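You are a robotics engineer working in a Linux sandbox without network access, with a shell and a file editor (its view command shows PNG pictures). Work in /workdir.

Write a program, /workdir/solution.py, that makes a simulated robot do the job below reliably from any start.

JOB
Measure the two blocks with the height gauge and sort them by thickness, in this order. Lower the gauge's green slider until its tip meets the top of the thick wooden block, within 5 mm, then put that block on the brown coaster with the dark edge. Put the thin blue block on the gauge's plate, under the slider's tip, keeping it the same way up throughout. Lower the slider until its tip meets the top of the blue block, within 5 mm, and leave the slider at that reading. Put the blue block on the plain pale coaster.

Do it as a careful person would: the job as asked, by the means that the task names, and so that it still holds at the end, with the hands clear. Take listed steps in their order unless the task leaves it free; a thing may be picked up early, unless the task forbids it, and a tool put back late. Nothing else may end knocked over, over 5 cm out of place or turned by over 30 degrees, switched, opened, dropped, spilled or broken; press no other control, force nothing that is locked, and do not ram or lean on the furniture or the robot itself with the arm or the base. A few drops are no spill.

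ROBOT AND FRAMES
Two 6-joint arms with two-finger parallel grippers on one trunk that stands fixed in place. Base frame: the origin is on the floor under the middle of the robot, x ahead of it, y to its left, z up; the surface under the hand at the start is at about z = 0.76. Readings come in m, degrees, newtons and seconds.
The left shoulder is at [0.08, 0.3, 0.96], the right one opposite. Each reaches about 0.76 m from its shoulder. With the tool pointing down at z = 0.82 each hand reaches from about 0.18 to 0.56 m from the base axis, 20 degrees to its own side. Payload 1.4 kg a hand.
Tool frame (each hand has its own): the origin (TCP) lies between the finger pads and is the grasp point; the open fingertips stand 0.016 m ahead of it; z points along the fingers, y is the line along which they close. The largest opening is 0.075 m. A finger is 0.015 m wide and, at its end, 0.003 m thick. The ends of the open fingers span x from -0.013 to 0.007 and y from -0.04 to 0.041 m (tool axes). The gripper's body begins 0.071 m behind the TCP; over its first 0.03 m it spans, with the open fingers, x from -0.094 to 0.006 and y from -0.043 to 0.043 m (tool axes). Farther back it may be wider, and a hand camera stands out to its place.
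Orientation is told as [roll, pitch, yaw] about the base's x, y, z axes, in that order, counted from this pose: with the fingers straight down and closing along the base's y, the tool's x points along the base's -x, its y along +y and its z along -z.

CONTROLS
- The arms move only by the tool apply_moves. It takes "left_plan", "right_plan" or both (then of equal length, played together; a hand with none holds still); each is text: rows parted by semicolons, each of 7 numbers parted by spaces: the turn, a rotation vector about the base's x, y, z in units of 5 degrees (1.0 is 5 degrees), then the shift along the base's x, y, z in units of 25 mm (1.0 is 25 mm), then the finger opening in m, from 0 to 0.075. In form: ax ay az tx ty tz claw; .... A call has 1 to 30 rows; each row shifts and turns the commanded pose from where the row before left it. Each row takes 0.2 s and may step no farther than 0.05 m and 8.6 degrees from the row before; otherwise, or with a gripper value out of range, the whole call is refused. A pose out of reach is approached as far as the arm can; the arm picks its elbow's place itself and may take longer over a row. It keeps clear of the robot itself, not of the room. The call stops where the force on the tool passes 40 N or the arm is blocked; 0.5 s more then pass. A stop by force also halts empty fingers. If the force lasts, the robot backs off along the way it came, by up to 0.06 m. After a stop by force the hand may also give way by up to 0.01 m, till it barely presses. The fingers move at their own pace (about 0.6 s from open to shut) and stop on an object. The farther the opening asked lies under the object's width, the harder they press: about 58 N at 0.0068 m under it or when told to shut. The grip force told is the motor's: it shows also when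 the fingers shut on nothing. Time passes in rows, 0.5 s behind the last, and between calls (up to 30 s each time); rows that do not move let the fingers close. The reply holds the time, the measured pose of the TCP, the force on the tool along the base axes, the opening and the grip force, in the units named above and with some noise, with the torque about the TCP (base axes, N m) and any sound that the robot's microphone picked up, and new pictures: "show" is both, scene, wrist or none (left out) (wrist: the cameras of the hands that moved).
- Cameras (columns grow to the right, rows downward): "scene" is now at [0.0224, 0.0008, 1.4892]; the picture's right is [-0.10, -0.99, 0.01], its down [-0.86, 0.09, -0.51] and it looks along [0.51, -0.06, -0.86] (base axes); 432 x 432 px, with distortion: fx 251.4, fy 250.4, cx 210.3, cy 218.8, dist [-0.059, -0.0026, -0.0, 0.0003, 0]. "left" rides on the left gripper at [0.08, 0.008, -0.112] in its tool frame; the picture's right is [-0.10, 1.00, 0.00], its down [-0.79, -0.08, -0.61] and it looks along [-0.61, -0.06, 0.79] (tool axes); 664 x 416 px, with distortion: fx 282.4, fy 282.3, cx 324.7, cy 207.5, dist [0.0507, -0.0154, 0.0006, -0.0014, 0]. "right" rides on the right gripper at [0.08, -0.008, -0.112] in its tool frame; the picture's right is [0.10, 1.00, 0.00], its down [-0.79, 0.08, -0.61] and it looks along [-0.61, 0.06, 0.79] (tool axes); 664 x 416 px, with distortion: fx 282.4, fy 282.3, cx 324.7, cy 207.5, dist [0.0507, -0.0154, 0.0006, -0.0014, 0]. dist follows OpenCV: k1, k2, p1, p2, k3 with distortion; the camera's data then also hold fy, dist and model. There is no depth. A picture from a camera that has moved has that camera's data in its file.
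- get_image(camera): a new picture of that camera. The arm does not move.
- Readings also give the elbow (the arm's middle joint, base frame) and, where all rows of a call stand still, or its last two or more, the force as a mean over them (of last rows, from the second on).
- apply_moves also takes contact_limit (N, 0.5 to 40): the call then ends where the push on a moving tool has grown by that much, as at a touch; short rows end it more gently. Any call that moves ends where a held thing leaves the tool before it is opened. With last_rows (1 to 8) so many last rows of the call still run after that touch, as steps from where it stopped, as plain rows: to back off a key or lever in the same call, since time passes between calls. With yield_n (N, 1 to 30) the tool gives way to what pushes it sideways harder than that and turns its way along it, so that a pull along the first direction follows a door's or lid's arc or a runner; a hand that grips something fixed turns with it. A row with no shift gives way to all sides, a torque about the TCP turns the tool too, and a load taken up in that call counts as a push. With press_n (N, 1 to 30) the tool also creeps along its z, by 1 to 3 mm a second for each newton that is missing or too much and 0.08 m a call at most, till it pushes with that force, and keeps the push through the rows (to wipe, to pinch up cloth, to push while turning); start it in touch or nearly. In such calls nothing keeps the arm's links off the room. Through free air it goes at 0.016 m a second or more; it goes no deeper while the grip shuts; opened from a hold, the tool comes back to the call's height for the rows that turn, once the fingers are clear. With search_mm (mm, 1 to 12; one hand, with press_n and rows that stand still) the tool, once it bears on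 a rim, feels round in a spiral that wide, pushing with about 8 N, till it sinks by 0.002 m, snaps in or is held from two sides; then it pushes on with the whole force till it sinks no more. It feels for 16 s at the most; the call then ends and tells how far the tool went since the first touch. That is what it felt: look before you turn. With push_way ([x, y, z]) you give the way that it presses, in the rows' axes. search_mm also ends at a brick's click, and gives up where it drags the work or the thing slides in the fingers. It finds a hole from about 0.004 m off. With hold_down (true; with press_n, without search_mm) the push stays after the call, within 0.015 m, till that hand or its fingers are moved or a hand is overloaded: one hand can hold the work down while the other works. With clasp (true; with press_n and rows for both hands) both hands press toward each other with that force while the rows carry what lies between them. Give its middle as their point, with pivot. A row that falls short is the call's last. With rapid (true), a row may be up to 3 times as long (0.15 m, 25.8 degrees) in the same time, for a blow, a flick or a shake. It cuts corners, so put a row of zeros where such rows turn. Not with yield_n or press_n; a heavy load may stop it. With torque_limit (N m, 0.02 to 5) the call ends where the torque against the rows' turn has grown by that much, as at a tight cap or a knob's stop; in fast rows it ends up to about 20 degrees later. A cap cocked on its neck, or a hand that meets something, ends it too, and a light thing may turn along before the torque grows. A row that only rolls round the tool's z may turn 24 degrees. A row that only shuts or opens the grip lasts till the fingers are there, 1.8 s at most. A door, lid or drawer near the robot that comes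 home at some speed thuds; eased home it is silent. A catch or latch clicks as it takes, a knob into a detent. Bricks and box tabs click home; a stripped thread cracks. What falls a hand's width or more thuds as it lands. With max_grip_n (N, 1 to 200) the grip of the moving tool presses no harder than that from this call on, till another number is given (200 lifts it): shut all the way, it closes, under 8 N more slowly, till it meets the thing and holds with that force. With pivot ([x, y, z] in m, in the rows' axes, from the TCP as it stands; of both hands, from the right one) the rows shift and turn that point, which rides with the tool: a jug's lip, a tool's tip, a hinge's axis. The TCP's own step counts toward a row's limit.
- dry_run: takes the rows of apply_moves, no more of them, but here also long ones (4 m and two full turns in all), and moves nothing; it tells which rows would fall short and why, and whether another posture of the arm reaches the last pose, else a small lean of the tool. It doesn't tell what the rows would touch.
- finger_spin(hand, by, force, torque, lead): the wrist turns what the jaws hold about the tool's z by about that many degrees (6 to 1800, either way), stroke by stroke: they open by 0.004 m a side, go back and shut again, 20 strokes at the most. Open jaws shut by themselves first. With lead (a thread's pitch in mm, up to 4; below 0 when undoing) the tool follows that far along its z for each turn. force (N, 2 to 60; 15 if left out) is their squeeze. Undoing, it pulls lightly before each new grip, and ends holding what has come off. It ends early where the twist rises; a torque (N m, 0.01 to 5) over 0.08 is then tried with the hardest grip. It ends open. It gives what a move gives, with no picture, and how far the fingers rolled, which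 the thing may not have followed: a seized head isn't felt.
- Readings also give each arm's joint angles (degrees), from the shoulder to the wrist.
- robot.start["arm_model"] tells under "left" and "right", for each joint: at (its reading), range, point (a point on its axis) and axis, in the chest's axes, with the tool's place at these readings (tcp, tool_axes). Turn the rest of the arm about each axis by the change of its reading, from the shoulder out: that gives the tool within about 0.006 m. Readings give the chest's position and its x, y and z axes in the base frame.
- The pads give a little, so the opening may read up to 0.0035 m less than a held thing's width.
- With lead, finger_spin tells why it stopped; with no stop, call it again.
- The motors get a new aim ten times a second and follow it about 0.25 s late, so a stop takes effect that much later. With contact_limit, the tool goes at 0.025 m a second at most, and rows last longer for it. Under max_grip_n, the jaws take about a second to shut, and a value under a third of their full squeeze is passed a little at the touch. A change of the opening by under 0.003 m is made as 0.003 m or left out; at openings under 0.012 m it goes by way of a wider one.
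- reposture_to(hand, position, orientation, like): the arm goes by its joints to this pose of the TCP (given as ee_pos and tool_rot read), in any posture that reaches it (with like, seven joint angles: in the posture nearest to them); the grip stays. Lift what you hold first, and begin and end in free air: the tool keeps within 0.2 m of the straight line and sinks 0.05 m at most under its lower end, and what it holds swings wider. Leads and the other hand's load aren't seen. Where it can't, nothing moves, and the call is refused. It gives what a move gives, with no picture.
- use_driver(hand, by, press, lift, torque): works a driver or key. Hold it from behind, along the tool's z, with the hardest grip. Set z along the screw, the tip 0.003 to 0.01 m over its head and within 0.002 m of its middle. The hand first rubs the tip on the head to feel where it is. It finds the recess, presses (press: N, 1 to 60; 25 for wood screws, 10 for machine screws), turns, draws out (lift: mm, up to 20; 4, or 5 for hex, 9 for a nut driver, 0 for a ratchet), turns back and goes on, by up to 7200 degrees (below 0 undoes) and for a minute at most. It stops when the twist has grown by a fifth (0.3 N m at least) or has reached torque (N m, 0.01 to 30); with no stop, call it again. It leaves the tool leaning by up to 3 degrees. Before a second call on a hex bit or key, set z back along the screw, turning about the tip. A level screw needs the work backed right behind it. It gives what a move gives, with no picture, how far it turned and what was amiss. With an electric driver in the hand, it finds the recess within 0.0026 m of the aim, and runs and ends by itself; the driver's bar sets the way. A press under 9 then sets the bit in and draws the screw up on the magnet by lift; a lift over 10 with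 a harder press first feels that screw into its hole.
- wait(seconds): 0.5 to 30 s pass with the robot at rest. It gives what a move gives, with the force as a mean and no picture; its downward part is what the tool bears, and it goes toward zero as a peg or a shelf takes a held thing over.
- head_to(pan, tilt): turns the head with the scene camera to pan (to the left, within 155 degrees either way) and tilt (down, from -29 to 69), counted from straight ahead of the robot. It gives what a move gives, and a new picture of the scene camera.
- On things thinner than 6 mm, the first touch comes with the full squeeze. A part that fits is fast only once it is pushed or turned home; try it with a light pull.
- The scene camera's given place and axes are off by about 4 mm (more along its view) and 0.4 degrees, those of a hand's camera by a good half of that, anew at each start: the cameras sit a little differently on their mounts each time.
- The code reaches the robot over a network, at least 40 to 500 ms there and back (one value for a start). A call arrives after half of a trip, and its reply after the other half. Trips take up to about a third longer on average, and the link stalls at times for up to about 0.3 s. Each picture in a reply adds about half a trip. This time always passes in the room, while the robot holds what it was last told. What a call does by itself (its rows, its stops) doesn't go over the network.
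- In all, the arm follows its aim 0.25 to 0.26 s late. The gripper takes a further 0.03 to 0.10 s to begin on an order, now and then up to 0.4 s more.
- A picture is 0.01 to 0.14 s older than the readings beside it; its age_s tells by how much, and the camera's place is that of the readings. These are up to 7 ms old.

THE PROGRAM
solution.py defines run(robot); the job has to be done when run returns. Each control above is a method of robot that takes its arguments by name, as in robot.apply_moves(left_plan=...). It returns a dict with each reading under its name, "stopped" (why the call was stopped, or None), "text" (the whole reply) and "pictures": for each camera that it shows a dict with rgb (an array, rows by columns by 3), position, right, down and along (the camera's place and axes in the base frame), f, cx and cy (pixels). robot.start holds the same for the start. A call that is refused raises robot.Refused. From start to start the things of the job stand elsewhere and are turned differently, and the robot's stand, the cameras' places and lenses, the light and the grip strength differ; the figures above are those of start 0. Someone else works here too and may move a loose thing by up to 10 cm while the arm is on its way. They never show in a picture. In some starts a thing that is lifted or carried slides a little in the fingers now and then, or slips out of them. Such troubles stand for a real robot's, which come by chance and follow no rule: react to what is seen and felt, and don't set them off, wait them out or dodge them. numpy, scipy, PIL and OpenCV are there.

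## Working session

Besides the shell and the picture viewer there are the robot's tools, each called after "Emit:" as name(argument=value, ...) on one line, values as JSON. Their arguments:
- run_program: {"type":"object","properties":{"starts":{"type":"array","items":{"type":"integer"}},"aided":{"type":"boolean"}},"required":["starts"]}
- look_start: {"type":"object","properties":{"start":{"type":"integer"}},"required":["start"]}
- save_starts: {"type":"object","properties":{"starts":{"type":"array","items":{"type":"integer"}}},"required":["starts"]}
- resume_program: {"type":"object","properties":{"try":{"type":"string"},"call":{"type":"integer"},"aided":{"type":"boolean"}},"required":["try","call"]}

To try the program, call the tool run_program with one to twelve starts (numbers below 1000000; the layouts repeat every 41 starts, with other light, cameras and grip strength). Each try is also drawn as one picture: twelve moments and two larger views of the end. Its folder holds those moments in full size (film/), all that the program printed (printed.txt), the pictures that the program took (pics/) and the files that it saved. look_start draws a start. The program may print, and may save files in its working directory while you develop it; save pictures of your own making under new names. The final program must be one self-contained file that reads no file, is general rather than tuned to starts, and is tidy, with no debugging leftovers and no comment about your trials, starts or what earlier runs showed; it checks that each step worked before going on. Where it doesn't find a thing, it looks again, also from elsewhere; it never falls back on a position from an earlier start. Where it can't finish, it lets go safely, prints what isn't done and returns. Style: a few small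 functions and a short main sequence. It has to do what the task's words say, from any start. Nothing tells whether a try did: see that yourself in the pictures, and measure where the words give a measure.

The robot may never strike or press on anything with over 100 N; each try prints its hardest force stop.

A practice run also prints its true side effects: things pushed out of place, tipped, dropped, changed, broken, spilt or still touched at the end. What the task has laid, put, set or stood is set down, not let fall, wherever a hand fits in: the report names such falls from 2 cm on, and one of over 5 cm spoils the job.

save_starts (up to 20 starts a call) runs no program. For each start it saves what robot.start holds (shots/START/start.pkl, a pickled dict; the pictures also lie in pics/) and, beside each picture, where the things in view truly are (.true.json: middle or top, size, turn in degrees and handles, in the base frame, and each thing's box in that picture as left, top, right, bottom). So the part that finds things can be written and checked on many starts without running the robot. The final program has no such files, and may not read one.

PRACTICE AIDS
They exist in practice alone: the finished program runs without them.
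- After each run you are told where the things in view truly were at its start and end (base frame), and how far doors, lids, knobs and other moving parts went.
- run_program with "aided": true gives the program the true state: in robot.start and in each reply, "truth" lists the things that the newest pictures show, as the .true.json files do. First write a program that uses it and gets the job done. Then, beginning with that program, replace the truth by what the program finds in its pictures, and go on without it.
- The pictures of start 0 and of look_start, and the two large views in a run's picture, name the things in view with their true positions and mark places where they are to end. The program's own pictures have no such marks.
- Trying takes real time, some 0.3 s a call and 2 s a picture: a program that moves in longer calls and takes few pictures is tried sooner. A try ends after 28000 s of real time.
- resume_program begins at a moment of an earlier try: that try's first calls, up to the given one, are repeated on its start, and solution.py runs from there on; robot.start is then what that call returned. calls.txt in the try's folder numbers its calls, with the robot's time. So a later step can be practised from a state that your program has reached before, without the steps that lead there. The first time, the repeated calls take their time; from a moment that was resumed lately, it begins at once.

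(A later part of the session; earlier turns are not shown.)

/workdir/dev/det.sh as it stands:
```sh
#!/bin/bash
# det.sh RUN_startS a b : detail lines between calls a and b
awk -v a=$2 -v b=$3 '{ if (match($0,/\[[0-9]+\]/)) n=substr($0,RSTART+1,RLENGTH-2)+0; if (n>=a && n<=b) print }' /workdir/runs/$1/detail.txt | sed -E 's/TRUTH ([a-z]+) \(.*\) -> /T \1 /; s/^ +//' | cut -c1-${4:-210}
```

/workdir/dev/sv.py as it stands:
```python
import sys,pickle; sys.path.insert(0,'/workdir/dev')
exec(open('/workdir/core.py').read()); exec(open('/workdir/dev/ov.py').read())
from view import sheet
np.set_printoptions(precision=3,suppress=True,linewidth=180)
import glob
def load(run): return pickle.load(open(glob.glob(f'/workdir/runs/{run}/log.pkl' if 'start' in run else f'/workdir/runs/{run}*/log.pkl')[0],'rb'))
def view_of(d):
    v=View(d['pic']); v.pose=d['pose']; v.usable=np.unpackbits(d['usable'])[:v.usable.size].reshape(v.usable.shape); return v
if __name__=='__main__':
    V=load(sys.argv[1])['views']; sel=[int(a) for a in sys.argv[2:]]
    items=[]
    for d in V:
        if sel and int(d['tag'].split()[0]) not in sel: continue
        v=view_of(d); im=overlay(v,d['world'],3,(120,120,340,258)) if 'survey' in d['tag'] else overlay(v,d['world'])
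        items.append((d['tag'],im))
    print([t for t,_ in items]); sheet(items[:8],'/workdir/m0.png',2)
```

Emit:
run_program(starts=[1,2,10,11,12,14,17], aided=true)

```text
start 1: the program ran to its end; ended at 368 s after 156 calls; force stops 0; side effects: none; picture: runs/011_start1/film.png
truly, at the start (base frame, m): gauge slider middle [0.65, -0.021, 0.926], slid to 0.0015 (shut 0.0, open 0.109); wood block middle [0.594, 0.042, 0.842], turned -135.0 degrees; coaster middle [0.53, -0.163, 0.765], turned -135.0 degrees; printed mounting block middle [0.443, -0.021, 0.768], turned -155.0 degrees; gauge plate top [0.598, 0.039, 0.795], turned -135.0 degrees; birch coaster blank middle [0.369, -0.147, 0.764], turned -168.0 degrees; whip finisher middle [0.509, -0.343, 0.764], turned -131.0 degrees; dubbing pick middle [0.399, -0.442, 0.764], turned -140.0 degrees; resin head fly middle [0.525, -0.428, 0.775], turned -135.0 degrees; cork pad middle [0.537, -0.438, 0.766], turned -135.0 degrees; resin head fly middle [0.544, -0.448, 0.775], turned -135.0 degrees; bead head hook middle [0.599, -0.224, 0.762], turned 135.0 degrees; fly reel middle [0.352, -0.536, 0.783], turned -135.0 degrees; ultraviolet torch switch middle [0.645, -0.337, 0.792], turned to -18.0 degrees (shut -18.0, open 18.0); ultraviolet torch middle [0.647, -0.336, 0.773], turned -60.0 degrees; bead head hook middle [0.641, -0.182, 0.762], turned 135.0 degrees
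truly, at the end (base frame, m): gauge slider middle [0.651, -0.022, 0.834], slid to 0.093 (shut 0.0, open 0.109); wood block middle [0.539, -0.162, 0.817], turned -149.0 degrees; coaster middle [0.531, -0.162, 0.765], turned -135.0 degrees; printed mounting block middle [0.37, -0.149, 0.776], turned -148.0 degrees; gauge plate top [0.598, 0.038, 0.795], turned -135.0 degrees; birch coaster blank middle [0.369, -0.147, 0.764], turned -168.0 degrees; line wax tin middle [0.141, -0.566, 0.77], turned -135.0 degrees; fly reel middle [0.26, -0.628, 0.783], turned -135.0 degrees; fly reel middle [0.352, -0.536, 0.783], turned -135.0 degrees; line winder crank middle [0.388, -0.685, 0.854], turned to 0.0 degrees (shut 0.0, open 360.0); line winder zero button middle [0.343, -0.668, 0.792], slid to -0.0 (shut 0.0, open 0.003); dubbing pick middle [0.399, -0.442, 0.764], turned -140.0 degrees; line winder supply spool middle [0.502, -0.672, 0.854], turned to 0.0 degrees (shut 0.0, open 360.0); line winder cradle middle [0.495, -0.594, 0.794], turned to 0.0 degrees (shut 0.0, open 360.0); resin head fly middle [0.525, -0.428, 0.775], turned -135.0 degrees; resin head fly middle [0.544, -0.448, 0.775], turned -135.0 degrees
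truly, parts that move: gauge slider slides from 0 (shut) to 109 (open) mm: 1.5 at the start, 1.5 to 94.2 on the way, 93 at the end; ultraviolet torch switch turns from -18 (shut) to 18 (open) degrees: -18 at the start, -18 to -18 on the way, -18 at the end; line winder cradle turns from 0 (shut) to 360 (open) degrees: 0 at the start, 0 to 0 on the way, 0 at the end; line winder crank turns from 0 (shut) to 360 (open) degrees: 0 at the start, 0 to 0 on the way, 0 at the end; line winder supply spool turns from 0 (shut) to 360 (open) degrees: 0 at the start, 0 to 0 on the way, 0 at the end; blue block hole neck slides from 0 (shut) to 5 (open) mm: -0 at the start, -0 to -0 on the way, 0 at the end; gauge clear button slides from 0 (shut) to 3 (open) mm: -0 at the start, -0 to -0 on the way, -0 at the end; rotary vise crank turns from 0 (shut) to 360 (open) degrees: 0 at the start, 0 to 0 on the way, 0 at the end
MOVED blue by 63 mm at call 65
trying again: the fingers missed blue
done
calls 156 sim time 367.5 cpu 66

start 2: the program ran to its end; ended at 306 s after 142 calls; force stops 0; side effects: none; picture: runs/011_start2/film.png
truly, at the start (base frame, m): gauge slider middle [0.65, -0.021, 0.926], slid to 0.0015 (shut 0.0, open 0.109); wood block middle [0.594, 0.042, 0.842], turned -135.0 degrees; coaster middle [0.479, -0.147, 0.765], turned -2.0 degrees; printed mounting block middle [0.422, -0.043, 0.768], turned -49.0 degrees; gauge plate top [0.598, 0.039, 0.795], turned -135.0 degrees; birch coaster blank middle [0.353, -0.226, 0.764], turned -98.0 degrees; whip finisher middle [0.509, -0.343, 0.764], turned -131.0 degrees; dubbing pick middle [0.399, -0.442, 0.764], turned -140.0 degrees; resin head fly middle [0.525, -0.428, 0.775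], turned -135.0 degrees; cork pad middle [0.537, -0.438, 0.766], turned -135.0 degrees; resin head fly middle [0.544, -0.448, 0.775], turned -135.0 degrees; bead head hook middle [0.599, -0.224, 0.762], turned 135.0 degrees; fly reel middle [0.352, -0.536, 0.783], turned -135.0 degrees; ultraviolet torch middle [0.647, -0.336, 0.773], turned -60.0 degrees; blue block hole neck middle [0.422, -0.043, 0.771], slid to -0.0 (shut 0.0, open 0.005); gauge clear button middle [0.508, 0.058, 0.778], slid to -0.0 (shut 0.0, open 0.003)
truly, at the end (base frame, m): gauge slider middle [0.653, -0.023, 0.834], slid to 0.0931 (shut 0.0, open 0.109); wood block middle [0.484, -0.148, 0.817], turned -151.0 degrees; coaster middle [0.48, -0.147, 0.765], turned -2.0 degrees; printed mounting block middle [0.354, -0.229, 0.776], turned -76.0 degrees; gauge plate top [0.6, 0.036, 0.795], turned -134.0 degrees; birch coaster blank middle [0.353, -0.226, 0.764], turned -98.0 degrees; line wax tin middle [0.141, -0.566, 0.77], turned -135.0 degrees; wax applicator middle [0.071, -0.481, 0.78], turned -135.0 degrees; fly reel middle [0.26, -0.628, 0.783], turned -135.0 degrees; fly reel middle [0.352, -0.536, 0.783], turned -135.0 degrees; line winder crank middle [0.388, -0.685, 0.854], turned to 0.0 degrees (shut 0.0, open 360.0); line winder zero button middle [0.343, -0.668, 0.792], slid to -0.0 (shut 0.0, open 0.003); dubbing pick middle [0.399, -0.442, 0.764], turned -140.0 degrees; line winder cradle middle [0.495, -0.594, 0.794], turned to 0.0 degrees (shut 0.0, open 360.0); line winder supply spool middle [0.502, -0.672, 0.854], turned to 0.0 degrees (shut 0.0, open 360.0); resin head fly middle [0.525, -0.428, 0.775], turned -135.0 degrees
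truly, parts that move: gauge slider slides from 0 (shut) to 109 (open) mm: 1.5 at the start, 1.5 to 94.2 on the way, 93.1 at the end; blue block hole neck slides from 0 (shut) to 5 (open) mm: -0 at the start, -0 to -0 on the way, 0 at the end; gauge clear button slides from 0 (shut) to 3 (open) mm: -0 at the start, -0 to -0 on the way, -0 at the end; line winder cradle turns from 0 (shut) to 360 (open) degrees: 0 at the start, 0 to 0 on the way, 0 at the end; line winder crank turns from 0 (shut) to 360 (open) degrees: 0 at the start, 0 to 0 on the way, 0 at the end; line winder supply spool turns from 0 (shut) to 360 (open) degrees: 0 at the start, 0 to 0 on the way, 0 at the end; rotary vise crank turns from 0 (shut) to 360 (open) degrees: 0 at the start, 0 to 0 on the way, 0 at the end; rotary vise cam lever turns from 0 (shut) to 70 (open) degrees: 70 at the start, 70 to 70 on the way, 70 at the end
done
calls 142 sim time 306.3 cpu 63

start 10: the program ran to its end; ended at 363 s after 146 calls; force stops 0; side effects: none; picture: runs/011_start10/film.png
truly, at the start (base frame, m): gauge slider middle [0.579, -0.021, 0.926], slid to 0.0015 (shut 0.0, open 0.109); wood block middle [0.523, 0.042, 0.842], turned -135.0 degrees; coaster middle [0.461, -0.1, 0.765], turned 43.0 degrees; printed mounting block middle [0.35, -0.043, 0.768], turned 80.0 degrees; gauge plate top [0.527, 0.039, 0.795], turned -135.0 degrees; birch coaster blank middle [0.363, -0.249, 0.764], turned -54.0 degrees; whip finisher middle [0.438, -0.343, 0.764], turned -131.0 degrees; resin head fly middle [0.454, -0.428, 0.775], turned -135.0 degrees; dubbing pick middle [0.328, -0.442, 0.764], turned -140.0 degrees; bead head hook middle [0.528, -0.224, 0.762], turned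 135.0 degrees; cork pad middle [0.467, -0.438, 0.766], turned -135.0 degrees; resin head fly middle [0.474, -0.448, 0.775], turned -135.0 degrees; ultraviolet torch switch middle [0.575, -0.337, 0.792], turned to -18.0 degrees (shut -18.0, open 18.0); ultraviolet torch middle [0.576, -0.336, 0.773], turned -60.0 degrees; gauge clear button middle [0.437, 0.058, 0.778], slid to -0.0 (shut 0.0, open 0.003); hook hone middle [0.58, -0.509, 0.768], turned -55.0 degrees
truly, at the end (base frame, m): gauge slider middle [0.579, -0.021, 0.834], slid to 0.0934 (shut 0.0, open 0.109); wood block middle [0.467, -0.097, 0.817], turned -134.0 degrees; coaster middle [0.462, -0.1, 0.765], turned 43.0 degrees; printed mounting block middle [0.362, -0.249, 0.776], turned 107.0 degrees; gauge plate top [0.527, 0.039, 0.795], turned -135.0 degrees; birch coaster blank middle [0.364, -0.249, 0.764], turned -54.0 degrees; fly reel middle [0.281, -0.536, 0.783], turned -135.0 degrees; line winder crank middle [0.317, -0.685, 0.854], turned to 0.0 degrees (shut 0.0, open 360.0); fly reel middle [0.19, -0.628, 0.783], turned -135.0 degrees; line winder zero button middle [0.272, -0.668, 0.792], slid to -0.0 (shut 0.0, open 0.003); dubbing pick middle [0.328, -0.442, 0.764], turned -140.0 degrees; line wax tin middle [0.071, -0.566, 0.77], turned -135.0 degrees; line winder cradle middle [0.424, -0.594, 0.794], turned to 0.0 degrees (shut 0.0, open 360.0); line winder supply spool middle [0.431, -0.672, 0.854], turned to 0.0 degrees (shut 0.0, open 360.0); resin head fly middle [0.454, -0.428, 0.775], turned -135.0 degrees; resin head fly middle [0.474, -0.448, 0.775], turned -135.0 degrees
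truly, parts that move: gauge slider slides from 0 (shut) to 109 (open) mm: 1.5 at the start, 1.5 to 94.1 on the way, 93.4 at the end; ultraviolet torch switch turns from -18 (shut) to 18 (open) degrees: -18 at the start, -18 to -18 on the way, -18 at the end; gauge clear button slides from 0 (shut) to 3 (open) mm: -0 at the start, -0 to -0 on the way, -0 at the end; line winder cradle turns from 0 (shut) to 360 (open) degrees: 0 at the start, 0 to 0 on the way, 0 at the end; line winder crank turns from 0 (shut) to 360 (open) degrees: 0 at the start, 0 to 0 on the way, 0 at the end; line winder supply spool turns from 0 (shut) to 360 (open) degrees: 0 at the start, 0 to 0 on the way, 0 at the end; rotary vise crank turns from 0 (shut) to 360 (open) degrees: 0 at the start, 0 to 0 on the way, 0 at the end; rotary vise cam lever turns from 0 (shut) to 70 (open) degrees: 70 at the start, 70 to 70 on the way, 70 at the end
done
calls 146 sim time 362.7 cpu 62

start 11: the program ran to its end; ended at 312 s after 146 calls; force stops 0; side effects: none; picture: runs/011_start11/film.png
truly, at the start (base frame, m): gauge slider middle [0.65, -0.021, 0.926], slid to 0.0015 (shut 0.0, open 0.109); wood block middle [0.594, 0.042, 0.842], turned -135.0 degrees; coaster middle [0.502, -0.221, 0.765], turned 142.0 degrees; printed mounting block middle [0.477, -0.032, 0.768], turned 79.0 degrees; gauge plate top [0.598, 0.039, 0.795], turned -135.0 degrees; birch coaster blank middle [0.325, -0.214, 0.764], turned 155.0 degrees; whip finisher middle [0.509, -0.343, 0.764], turned -131.0 degrees; dubbing pick middle [0.399, -0.442, 0.764], turned -140.0 degrees; resin head fly middle [0.525, -0.428, 0.775], turned -135.0 degrees; cork pad middle [0.537, -0.438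, 0.766], turned -135.0 degrees; resin head fly middle [0.544, -0.448, 0.775], turned -135.0 degrees; bead head hook middle [0.599, -0.224, 0.762], turned 135.0 degrees; fly reel middle [0.352, -0.536, 0.783], turned -135.0 degrees; ultraviolet torch switch middle [0.645, -0.337, 0.792], turned to -18.0 degrees (shut -18.0, open 18.0); ultraviolet torch middle [0.647, -0.336, 0.773], turned -60.0 degrees; gauge clear button middle [0.508, 0.058, 0.778], slid to -0.0 (shut 0.0, open 0.003)
truly, at the end (base frame, m): gauge slider middle [0.65, -0.021, 0.835], slid to 0.0917 (shut 0.0, open 0.109); wood block middle [0.511, -0.221, 0.817], turned -150.0 degrees; coaster middle [0.503, -0.22, 0.765], turned 142.0 degrees; printed mounting block middle [0.32, -0.217, 0.776], turned 14.0 degrees; gauge plate top [0.598, 0.039, 0.795], turned -135.0 degrees; birch coaster blank middle [0.325, -0.214, 0.764], turned 155.0 degrees; line wax tin middle [0.141, -0.566, 0.77], turned -135.0 degrees; wax applicator middle [0.071, -0.481, 0.78], turned -135.0 degrees; fly reel middle [0.26, -0.628, 0.783], turned -135.0 degrees; fly reel middle [0.352, -0.536, 0.783], turned -135.0 degrees; line winder crank middle [0.388, -0.685, 0.854], turned to 0.0 degrees (shut 0.0, open 360.0); line winder zero button middle [0.343, -0.668, 0.792], slid to -0.0 (shut 0.0, open 0.003); dubbing pick middle [0.399, -0.442, 0.764], turned -140.0 degrees; line winder supply spool middle [0.502, -0.672, 0.854], turned to 0.0 degrees (shut 0.0, open 360.0); line winder cradle middle [0.495, -0.594, 0.794], turned to 0.0 degrees (shut 0.0, open 360.0); resin head fly middle [0.525, -0.428, 0.775], turned -135.0 degrees
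truly, parts that move: gauge slider slides from 0 (shut) to 109 (open) mm: 1.5 at the start, 1.5 to 91.8 on the way, 91.7 at the end; ultraviolet torch switch turns from -18 (shut) to 18 (open) degrees: -18 at the start, -18 to -18 on the way, -18 at the end; gauge clear button slides from 0 (shut) to 3 (open) mm: -0 at the start, -0 to -0 on the way, -0 at the end; line winder cradle turns from 0 (shut) to 360 (open) degrees: 0 at the start, 0 to 0 on the way, 0 at the end; line winder crank turns from 0 (shut) to 360 (open) degrees: 0 at the start, 0 to 0 on the way, 0 at the end; line winder supply spool turns from 0 (shut) to 360 (open) degrees: 0 at the start, 0 to 0 on the way, 0 at the end; blue block hole neck slides from 0 (shut) to 5 (open) mm: -0 at the start, -0 to -0 on the way, 0 at the end; rotary vise crank turns from 0 (shut) to 360 (open) degrees: 0 at the start, 0 to 0 on the way, 0 at the end
MOVED blue by 61 mm at call 68
MOVED blue by 17 mm at call 69
done
calls 146 sim time 311.5 cpu 65

start 12: the program ran to its end; ended at 311 s after 146 calls; force stops 0; side effects: none; picture: runs/011_start12/film.png
truly, at the start (base frame, m): gauge slider middle [0.615, -0.056, 0.926], slid to 0.0015 (shut 0.0, open 0.109); wood block middle [0.559, 0.007, 0.842], turned -135.0 degrees; coaster middle [0.481, -0.192, 0.765], turned 4.0 degrees; printed mounting block middle [0.377, -0.122, 0.768], turned 4.0 degrees; gauge plate top [0.562, 0.004, 0.795], turned -135.0 degrees; birch coaster blank middle [0.315, -0.233, 0.764], turned 4.0 degrees; whip finisher middle [0.474, -0.378, 0.764], turned -131.0 degrees; dubbing pick middle [0.363, -0.477, 0.764], turned -140.0 degrees; bead head hook middle [0.564, -0.259, 0.762], turned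 135.0 degrees; blue block hole neck middle [0.377, -0.122, 0.771], slid to -0.0 (shut 0.0, open 0.005); resin head fly middle [0.489, -0.463, 0.775], turned -135.0 degrees; cork pad middle [0.502, -0.474, 0.766], turned -135.0 degrees; resin head fly middle [0.509, -0.483, 0.775], turned -135.0 degrees; ultraviolet torch switch middle [0.61, -0.372, 0.792], turned to -18.0 degrees (shut -18.0, open 18.0); bead head hook middle [0.606, -0.217, 0.762], turned 135.0 degrees; ultraviolet torch middle [0.612, -0.371, 0.773], turned -60.0 degrees
truly, at the end (base frame, m): gauge slider middle [0.617, -0.057, 0.834], slid to 0.0932 (shut 0.0, open 0.109); wood block middle [0.486, -0.193, 0.817], turned -151.0 degrees; coaster middle [0.481, -0.192, 0.765], turned 4.0 degrees; printed mounting block middle [0.315, -0.237, 0.776], turned 15.0 degrees; gauge plate top [0.564, 0.002, 0.795], turned -135.0 degrees; birch coaster blank middle [0.315, -0.234, 0.764], turned 4.0 degrees; fly reel middle [0.317, -0.571, 0.783], turned -135.0 degrees; line wax tin middle [0.106, -0.601, 0.77], turned -135.0 degrees; wax applicator middle [0.035, -0.516, 0.78], turned -135.0 degrees; fly reel middle [0.225, -0.663, 0.783], turned -135.0 degrees; line winder crank middle [0.353, -0.72, 0.854], turned to 0.0 degrees (shut 0.0, open 360.0); dubbing pick middle [0.363, -0.477, 0.764], turned -140.0 degrees; line winder zero button middle [0.308, -0.704, 0.792], slid to -0.0 (shut 0.0, open 0.003); line winder cradle middle [0.46, -0.629, 0.794], turned to 0.0 degrees (shut 0.0, open 360.0); line winder supply spool middle [0.467, -0.707, 0.854], turned to 0.0 degrees (shut 0.0, open 360.0); resin head fly middle [0.489, -0.463, 0.775], turned -135.0 degrees
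truly, parts that move: gauge slider slides from 0 (shut) to 109 (open) mm: 1.5 at the start, 1.5 to 94.2 on the way, 93.2 at the end; blue block hole neck slides from 0 (shut) to 5 (open) mm: -0 at the start, -0 to -0 on the way, 0 at the end; ultraviolet torch switch turns from -18 (shut) to 18 (open) degrees: -18 at the start, -18 to -18 on the way, -18 at the end; line winder cradle turns from 0 (shut) to 360 (open) degrees: 0 at the start, 0 to 0 on the way, 0 at the end; line winder supply spool turns from 0 (shut) to 360 (open) degrees: 0 at the start, 0 to 0 on the way, 0 at the end; gauge clear button slides from 0 (shut) to 3 (open) mm: -0 at the start, -0 to -0 on the way, -0 at the end; rotary vise crank turns from 0 (shut) to 360 (open) degrees: 0 at the start, 0 to 0 on the way, 0 at the end; rotary vise cam lever turns from 0 (shut) to 70 (open) degrees: 70 at the start, 70 to 70 on the way, 70 at the end
done
calls 146 sim time 311.4 cpu 68

start 14: the program ran to its end; ended at 314 s after 140 calls; force stops 0; side effects: none; picture: runs/011_start14/film.png
truly, at the start (base frame, m): gauge slider middle [0.624, 0.195, 0.926], slid to 0.0015 (shut 0.0, open 0.109); wood block middle [0.54, 0.2, 0.842], turned -90.0 degrees; coaster middle [0.651, -0.083, 0.765], turned 81.0 degrees; printed mounting block middle [0.494, 0.009, 0.768], turned -168.0 degrees; gauge plate top [0.545, 0.2, 0.795], turned -90.0 degrees; birch coaster blank middle [0.504, -0.194, 0.764], turned -41.0 degrees; gauge clear button middle [0.468, 0.15, 0.778], slid to -0.0 (shut 0.0, open 0.003); height gauge middle [0.58, 0.2, 0.89], turned -90.0 degrees; wax applicator middle [0.54, -0.54, 0.78], turned -90.0 degrees; blue block hole neck middle [0.494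, 0.009, 0.771], slid to -0.0 (shut 0.0, open 0.005); dubbing pick middle [0.744, -0.28, 0.764], turned -95.0 degrees; line wax tin middle [0.65, -0.55, 0.77], turned -90.0 degrees; bobbin holder middle [0.765, 0.311, 0.767], turned -80.0 degrees; bead head hook middle [0.732, 0.135, 0.762], turned -180.0 degrees; fly reel middle [0.778, -0.38, 0.783], turned -90.0 degrees; whip finisher middle [0.752, -0.133, 0.764], turned -86.0 degrees
truly, at the end (base frame, m): gauge slider middle [0.625, 0.195, 0.834], slid to 0.0934 (shut 0.0, open 0.109); wood block middle [0.66, -0.08, 0.817], turned -133.0 degrees; coaster middle [0.651, -0.083, 0.765], turned 81.0 degrees; printed mounting block middle [0.497, -0.205, 0.776], turned 136.0 degrees; gauge plate top [0.545, 0.2, 0.795], turned -90.0 degrees; birch coaster blank middle [0.498, -0.199, 0.764], turned -42.0 degrees; wax applicator middle [0.54, -0.54, 0.78], turned -90.0 degrees
truly, parts that move: gauge slider slides from 0 (shut) to 109 (open) mm: 1.5 at the start, 1.4 to 94.1 on the way, 93.4 at the end; gauge clear button slides from 0 (shut) to 3 (open) mm: -0 at the start, -0 to -0 on the way, -0 at the end; blue block hole neck slides from 0 (shut) to 5 (open) mm: -0 at the start, -0 to -0 on the way, 0 at the end; rotary vise crank turns from 0 (shut) to 360 (open) degrees: 0 at the start, 0 to 0 on the way, 0 at the end; ultraviolet torch switch turns from -18 (shut) to 18 (open) degrees: -18 at the start, -18 to -18 on the way, -18 at the end; rotary vise cam lever turns from 0 (shut) to 70 (open) degrees: 70 at the start, 70 to 70 on the way, 70 at the end
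done
calls 140 sim time 314.0 cpu 61

start 17: the program ran to its end; ended at 328 s after 140 calls; force stops 0; side effects: none; picture: runs/011_start17/film.png
truly, at the start (base frame, m): gauge slider middle [0.721, -0.021, 0.926], slid to 0.0015 (shut 0.0, open 0.109); wood block middle [0.665, 0.042, 0.842], turned -135.0 degrees; coaster middle [0.558, -0.227, 0.765], turned -18.0 degrees; printed mounting block middle [0.525, -0.018, 0.768], turned -38.0 degrees; gauge plate top [0.668, 0.039, 0.795], turned -135.0 degrees; birch coaster blank middle [0.382, -0.264, 0.764], turned 104.0 degrees; dubbing pick middle [0.469, -0.442, 0.764], turned -140.0 degrees; whip finisher middle [0.58, -0.343, 0.764], turned -131.0 degrees; fly reel middle [0.423, -0.536, 0.783], turned -135.0 degrees; cork pad middle [0.608, -0.438, 0.766], turned -135.0 degrees; bead head hook middle [0.67, -0.224, 0.762], turned 135.0 degrees; gauge clear button middle [0.579, 0.058, 0.778], slid to -0.0 (shut 0.0, open 0.003); wax applicator middle [0.141, -0.481, 0.78], turned -135.0 degrees; blue block hole neck middle [0.525, -0.018, 0.771], slid to -0.0 (shut 0.0, open 0.005); ultraviolet torch middle [0.718, -0.336, 0.773], turned -60.0 degrees; line wax tin middle [0.212, -0.566, 0.77], turned -135.0 degrees
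truly, at the end (base frame, m): gauge slider middle [0.721, -0.021, 0.834], slid to 0.0934 (shut 0.0, open 0.109); wood block middle [0.56, -0.223, 0.817], turned -151.0 degrees; coaster middle [0.558, -0.227, 0.765], turned -18.0 degrees; printed mounting block middle [0.383, -0.266, 0.776], turned -59.0 degrees; gauge plate top [0.668, 0.039, 0.795], turned -135.0 degrees; birch coaster blank middle [0.382, -0.265, 0.764], turned 104.0 degrees; wax applicator middle [0.141, -0.481, 0.78], turned -135.0 degrees; line wax tin middle [0.212, -0.566, 0.77], turned -135.0 degrees; fly reel middle [0.331, -0.628, 0.783], turned -135.0 degrees; fly reel middle [0.423, -0.536, 0.783], turned -135.0 degrees; line winder zero button middle [0.414, -0.668, 0.792], slid to -0.0 (shut 0.0, open 0.003); line winder crank middle [0.459, -0.685, 0.854], turned to 0.0 degrees (shut 0.0, open 360.0); dubbing pick middle [0.469, -0.442, 0.764], turned -140.0 degrees
truly, parts that move: gauge slider slides from 0 (shut) to 109 (open) mm: 1.5 at the start, 1.5 to 94.1 on the way, 93.4 at the end; gauge clear button slides from 0 (shut) to 3 (open) mm: -0 at the start, -0 to -0 on the way, -0 at the end; blue block hole neck slides from 0 (shut) to 5 (open) mm: -0 at the start, -0 to -0 on the way, 0 at the end; line winder cradle turns from 0 (shut) to 360 (open) degrees: 0 at the start, 0 to 0 on the way, 0 at the end; line winder crank turns from 0 (shut) to 360 (open) degrees: 0 at the start, 0 to 0 on the way, 0 at the end; line winder supply spool turns from 0 (shut) to 360 (open) degrees: 0 at the start, 0 to 0 on the way, 0 at the end; rotary vise crank turns from 0 (shut) to 360 (open) degrees: 0 at the start, 0 to 0 on the way, 0 at the end; rotary vise cam lever turns from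 0 (shut) to 70 (open) degrees: 70 at the start, 70 to 70 on the way, 70 at the end
done
calls 140 sim time 327.9 cpu 61
```

```bash
cd /workdir && dev/det.sh 011_start1 58 82 190| grep -v '^ga'; echo; dev/det.sh 011_start11 62 80 190 | grep -v '^ga';  dev/det.sh 011_start11 100 120 190| grep -v '^ga'; python dev/lead.py 011_start11 107 116
```

```text
[58] t=134 survey ga(609 47 760 -45) wo(545 -157 770 29) bl(450 -14 760 -62) br(539 -156 760 -45) pa(375 -142 760 -44) rd 97.8 | ga 0.73/0.85 sl 0.75/0.90 bl 0.83/1.00 br 0.74/0.55 pa 0.91/1
[59] t=139 survey ga(610 47 760 -44) wo(545 -156 770 29) bl(450 -14 760 -62) br(539 -156 760 -45) pa(375 -142 760 -44) rd 97.8 | ga 0.72/0.85 sl 0.75/0.90 bl 0.83/1.00 br 0.74/0.55 pa 0.91/1
plan carry blue left tilt 56 [-18.9  -0.   19.6] None 2.6583960292667204
[60] travel left to [511.4 145.3 967.6] off [-0.7  3.8 -0.9] [0.3 0.2 0.3]
[61] look left ('gauge', 'slider') -> True corr [ 6.8 13.2  6.1] [ 1.7 -3.7  0.1] | ga 0.67/0.69 sl 0.75/0.86 bl 0.57/0.47 br 0.70/0.48 pa 0.78/0.42 wo 0.69/1.00
[63] travel left to [415.6  50.2 815.9] off [ 3.5 -1.7  4.6] [ 0.2 -0.8 -0.2]
[64] look left ('blue',) -> True corr [-3.1 -3.7 -0.7] [ 0.  -0.1  0.1] | ga 0.51/0.69 sl 0.51/0.54 bl 0.73/1.00 br 0.70/0.55 pa 0.94/1.00 wo 0.81/0.73
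MOVED blue by 63 mm at call 65
T blue (0.431, -0.083, 0.76, -156.0, 0)
[66] go off [ 1.5 -2.2  1.3] [-0.5 -0.2 -0.3]
[67] go off [-2.8  0.9 -1.6] [ 0.1  0.2 -0.6]
[68] go off [0.4 0.4 0.7] [ 0.  0. -0.]
[69] go off [ 0.6 -0.3  1.5] [-0.1 -0.1 -0.1]
[70] take TROUBLE the fingers missed blue
trying again: the fingers missed blue
[74] travel left to [ 200.  500. 1020.] off [0.5 1.5 0.8] [-0.3 -0.3 -0.8]
[75] t=179 survey ga(609 47 760 -45) wo(545 -157 770 29) bl(440 -78 760 -62) br(539 -156 760 -45) pa(375 -142 760 -45) rd 100.2 | ga 0.72/0.85 sl 0.74/0.90 bl 0.79/1.00 br 0.74/0.55 pa 0.91/
plan carry blue left tilt 56 [-18.9  -0.   19.6] None 2.8367322344231165
[78] travel left to [406.3 -13.4 815.9] off [-5.   2.6  2. ] [0.3 0.3 1.2]
[79] look left ('blue',) -> True corr [-2.6 -0.7  0. ] [ 0.3 -0.   0.4] | ga 0.38/0.65 sl 0.48/0.62 bl 0.64/1.00 br 0.58/0.53 pa 0.94/1.00 wo 0.79/0.77
[80] go off [ 1.8 -4.1  2. ] [-0.  -0.8 -0.1]
[81] go off [1.  3.2 0.5] [ 0.2 -0.  -0.2]
[82] go off [-2.4 -0.7 -1.1] [ 0.   0.5 -0.7]

[62] travel right to [ 200. -500. 1020.] off [-2.3  1.5 -2.7] [ 0.6 -0.2  1. ]
[63] t=126 survey ga(602 43 760 -45) wo(509 -219 770 -151) bl(481 -29 760 -12) br(503 -219 760 -46) pa(326 -213 760 -45) rd 95.5 | ga 0.74/0.80 sl 0.73/0.90 bl 0.82/1.00 br 0.72/0.51 pa 0.89
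[64] t=130 survey ga(602 43 760 -45) wo(508 -219 770 -151) bl(481 -29 760 -13) br(504 -219 760 -47) pa(326 -213 760 -45) rd 95.5 | ga 0.74/0.80 sl 0.73/0.90 bl 0.82/1.00 br 0.72/0.51 pa 0.89
plan carry blue left tilt 56 [-18.9   0.   19.6] None 2.676846434223937
[65] travel left to [503.3 141.5 966.5] off [-4.8  3.3  0.3] [0.4 0.6 0.6]
[66] look left ('gauge', 'slider') -> True corr [ 1.  11.8 -1.6] [0.5 1.2 2. ] | ga 0.71/0.74 sl 0.75/0.90 bl 0.77/0.97 br 0.73/0.48 pa 0.59/0.23 wo 0.70/1.00
MOVED blue by 61 mm at call 68
T blue (0.438, -0.079, 0.76, 77.0, 0)
[68] travel left to [408.5 -12.8 815.9] off [ 4.3 -3.4  4.3] [-0.2 -0.6 -0.7]
MOVED blue by 17 mm at call 69
T blue (0.427, -0.092, 0.76, 77.0, 0)
[69] look left ('blue',) -> True corr [-3.2 -1.9 -3.3] [-0.2 -0.6 -0.4] | ga 0.57/0.80 sl 0.56/0.44 bl 0.60/1.00 br 0.57/0.60 pa 0.00/0.00 wo 0.79/0.76
[70] travel left to [357.3 -70.3 815.9] off [-1.2  2.2 -3.4] [ 0.4  0.2 -0.1]
[71] look left ('blue',) -> True corr [-0.3 -0.8 -0.2] [0.2 0.1 0.2] | ga 0.51/0.48 sl 0.00/0.00 bl 0.80/1.00 br 0.62/0.63 pa 0.72/0.56 wo 0.82/0.67
[72] go off [-2.9 -1.4  1.3] [-0.1 -0.1 -0.5]
[73] go off [ 0.6  1.6 -0.1] [-0.  -0.1  0.5]
[74] go off [-0.3 -0.7  0.4] [-0.4  0.1  0.2]
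[75] go off [ 0.8 -0.6 -0.1] [-0.  -0.   0.4]
T blue (0.428, -0.097, 0.76, 79.0, 0)
[76] took blue left width 41.1 off [ 1.5 -1.7  0.2] [-0.1 -0.1 -0. ]
[76] go off [0. 0. 0.] [0. 0. 0.]
T blue (0.428, -0.098, 0.775, 79.0, 0)
[78] go off [ 0.1 -1.1  0.9] [ 0.   0.  -0.2]
[79] look left () -> True corr [-2.5 -2.6 -0.6] [0.  0.2 0.2] | ga 0.47/0.51 sl 0.39/0.31 br 0.56/0.61 pa 0.41/0.25 wo 0.73/0.51 bl 0.00/0.00
[79] go off [0. 0. 0.] [0. 0. 0.]
[79] lifted width 41.1
T blue (0.6, 0.033, 0.823, 46.0, 1)
[80] travel left to [587.2  55.6 829.8] off [ 0.9 -2.5 11.2] [-0.8 -0.2  0.4]
[100] go off [-0.7  0.1 -5.1] [-0.6  0.5  0.4]
[101] go off [ 0.3 -0.1  0.3] [-0.  -0.4 -0.1]
[102] go off [ 0.1 -0.3  0.6] [ 0.1 -0.4 -0.1]
[103] go off [0.9 0.5 1.3] [0.2 0.2 0.1]
[104] took slider right width 19.2 off [-1.1  2.4 -1.4] [0.2 0.9 0.3]
TRUTH reading 20.9
TRUTH reading 18.2
[110] pressed True at [634.3 -54.  836.5]
[112] slid ga(602 43 760 -45) wo(509 -218 770 -150) bl(605 39 795 -45) br(504 -219 760 -47) pa(326 -213 760 -45) rd 17.4
[113] travel right to [456.7  29.  927.5] off [-1.  -0.1 -1.4] [-1.1 -0.3 -1.1]
[114] look right ('gauge', 'slider', 'blue') -> True corr [ 0.2 -0.6  0.9] [-0.4  0.  -0.3] | ga 0.55/0.43 sl 0.63/0.87 br 0.00/0.00 pa 0.00/0.00 wo 0.54/0.33 bl 0.60/1.00
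[115] travel right to [ 200. -500. 1020.] off [2.7 1.  8.8] [ 0.1 -1.1 -0.9]
[116] t=247 survey ga(602 43 760 -45) wo(509 -219 770 -152) bl(605 38 795 -42) br(504 -219 760 -47) pa(326 -213 760 -45) rd 18.3 | ga 0.72/0.82 sl 0.72/0.92 br 0.71/0.51 pa 0.89/1.00 wo 0.58
plan carry blue left tilt 56 [-11.9  -0.   19.6] None 4.245081350524136
[118] travel left to [556.1  81.4 850.9] off [-2.4  3.3  3.6] [-0.   0.4  1. ]
[119] look left ('blue',) -> True corr [1.5 2.2 0.9] [-0.2 -0.3 -0.3] | ga 0.61/0.66 sl 0.72/0.96 br 0.69/0.48 pa 0.00/0.00 wo 0.88/1.00 bl 0.49/1.00
[120] go off [ 1.6 -2.9  2.4] [-0.2 -0.5 -0.2]
107 r 2 cmd [-0.5 -1.5 -5. ] moved [ 0.2  0.1 -0.2] lead [  1.1  -5.9 -14.2] [-0.4 -0.2  0.2] F [1.9 3.4 6.4] w 19.2 
108 r 2 cmd [ 0.  0. -5.] moved [ 0.1  0.2 -0.8] lead [  1.   -6.1 -18.4] [-0.4  0.   0.2] F [-4.6 -0.7  7.7] w 19.2 
109 r 2 cmd [ 0.  0. -5.] moved [ 0.   0.1 -0.2] lead [  1.   -6.2 -23.2] [-0.4  0.   0.2] F [-6.  -0.6  8.9] w 19.2 
110 r 3 cmd [ 0.  0. 20.] moved [-0.1 -0.2  1.3] lead [ 1.1 -6.  -4.5] [-0.4  0.1  0.3] F [-3.2  0.3  2.2] w 19.2 
111 r 1 cmd [0. 0. 0.] moved [ 5.7 -5.1  8.5] lead [ -4.6  -0.9 -13. ] [-0.2  1.4  0.7] F [-3.1 -1.2  2.3] w 45.1 
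112 r 10 cmd [-56.   -9.2  31.6] moved [-58.1 -11.2  11.8] lead [-2.5  1.1  6.8] [ 0.6 -1.  -0.6] F [ 2.8  1.  -3. ] w 45.2 
113 r 16 cmd [-128.6   92.4   71.2] moved [-129.6   91.9   71. ] lead [-1.5  1.6  7. ] [ 0.9 -0.6 -0.2] F [-1.2 -2.4 -1.9] w 45.2 
114 r 1 cmd [0. 0. 0.] moved [ 0.1 -0.2  0.1] lead [-1.6  1.8  6.9] [ 0.9 -0.6 -0.2] F [ 1.8  0.4 -1.4] w 45.2 
115 r 27 cmd [-257.  -506.4   94.8] moved [-254.3 -505.6  103.6] lead [-4.3  1.1 -1.9] [ 0.3 -0.   0.4] F [ 1.  -0.2 -0.1] w 45.2 
```

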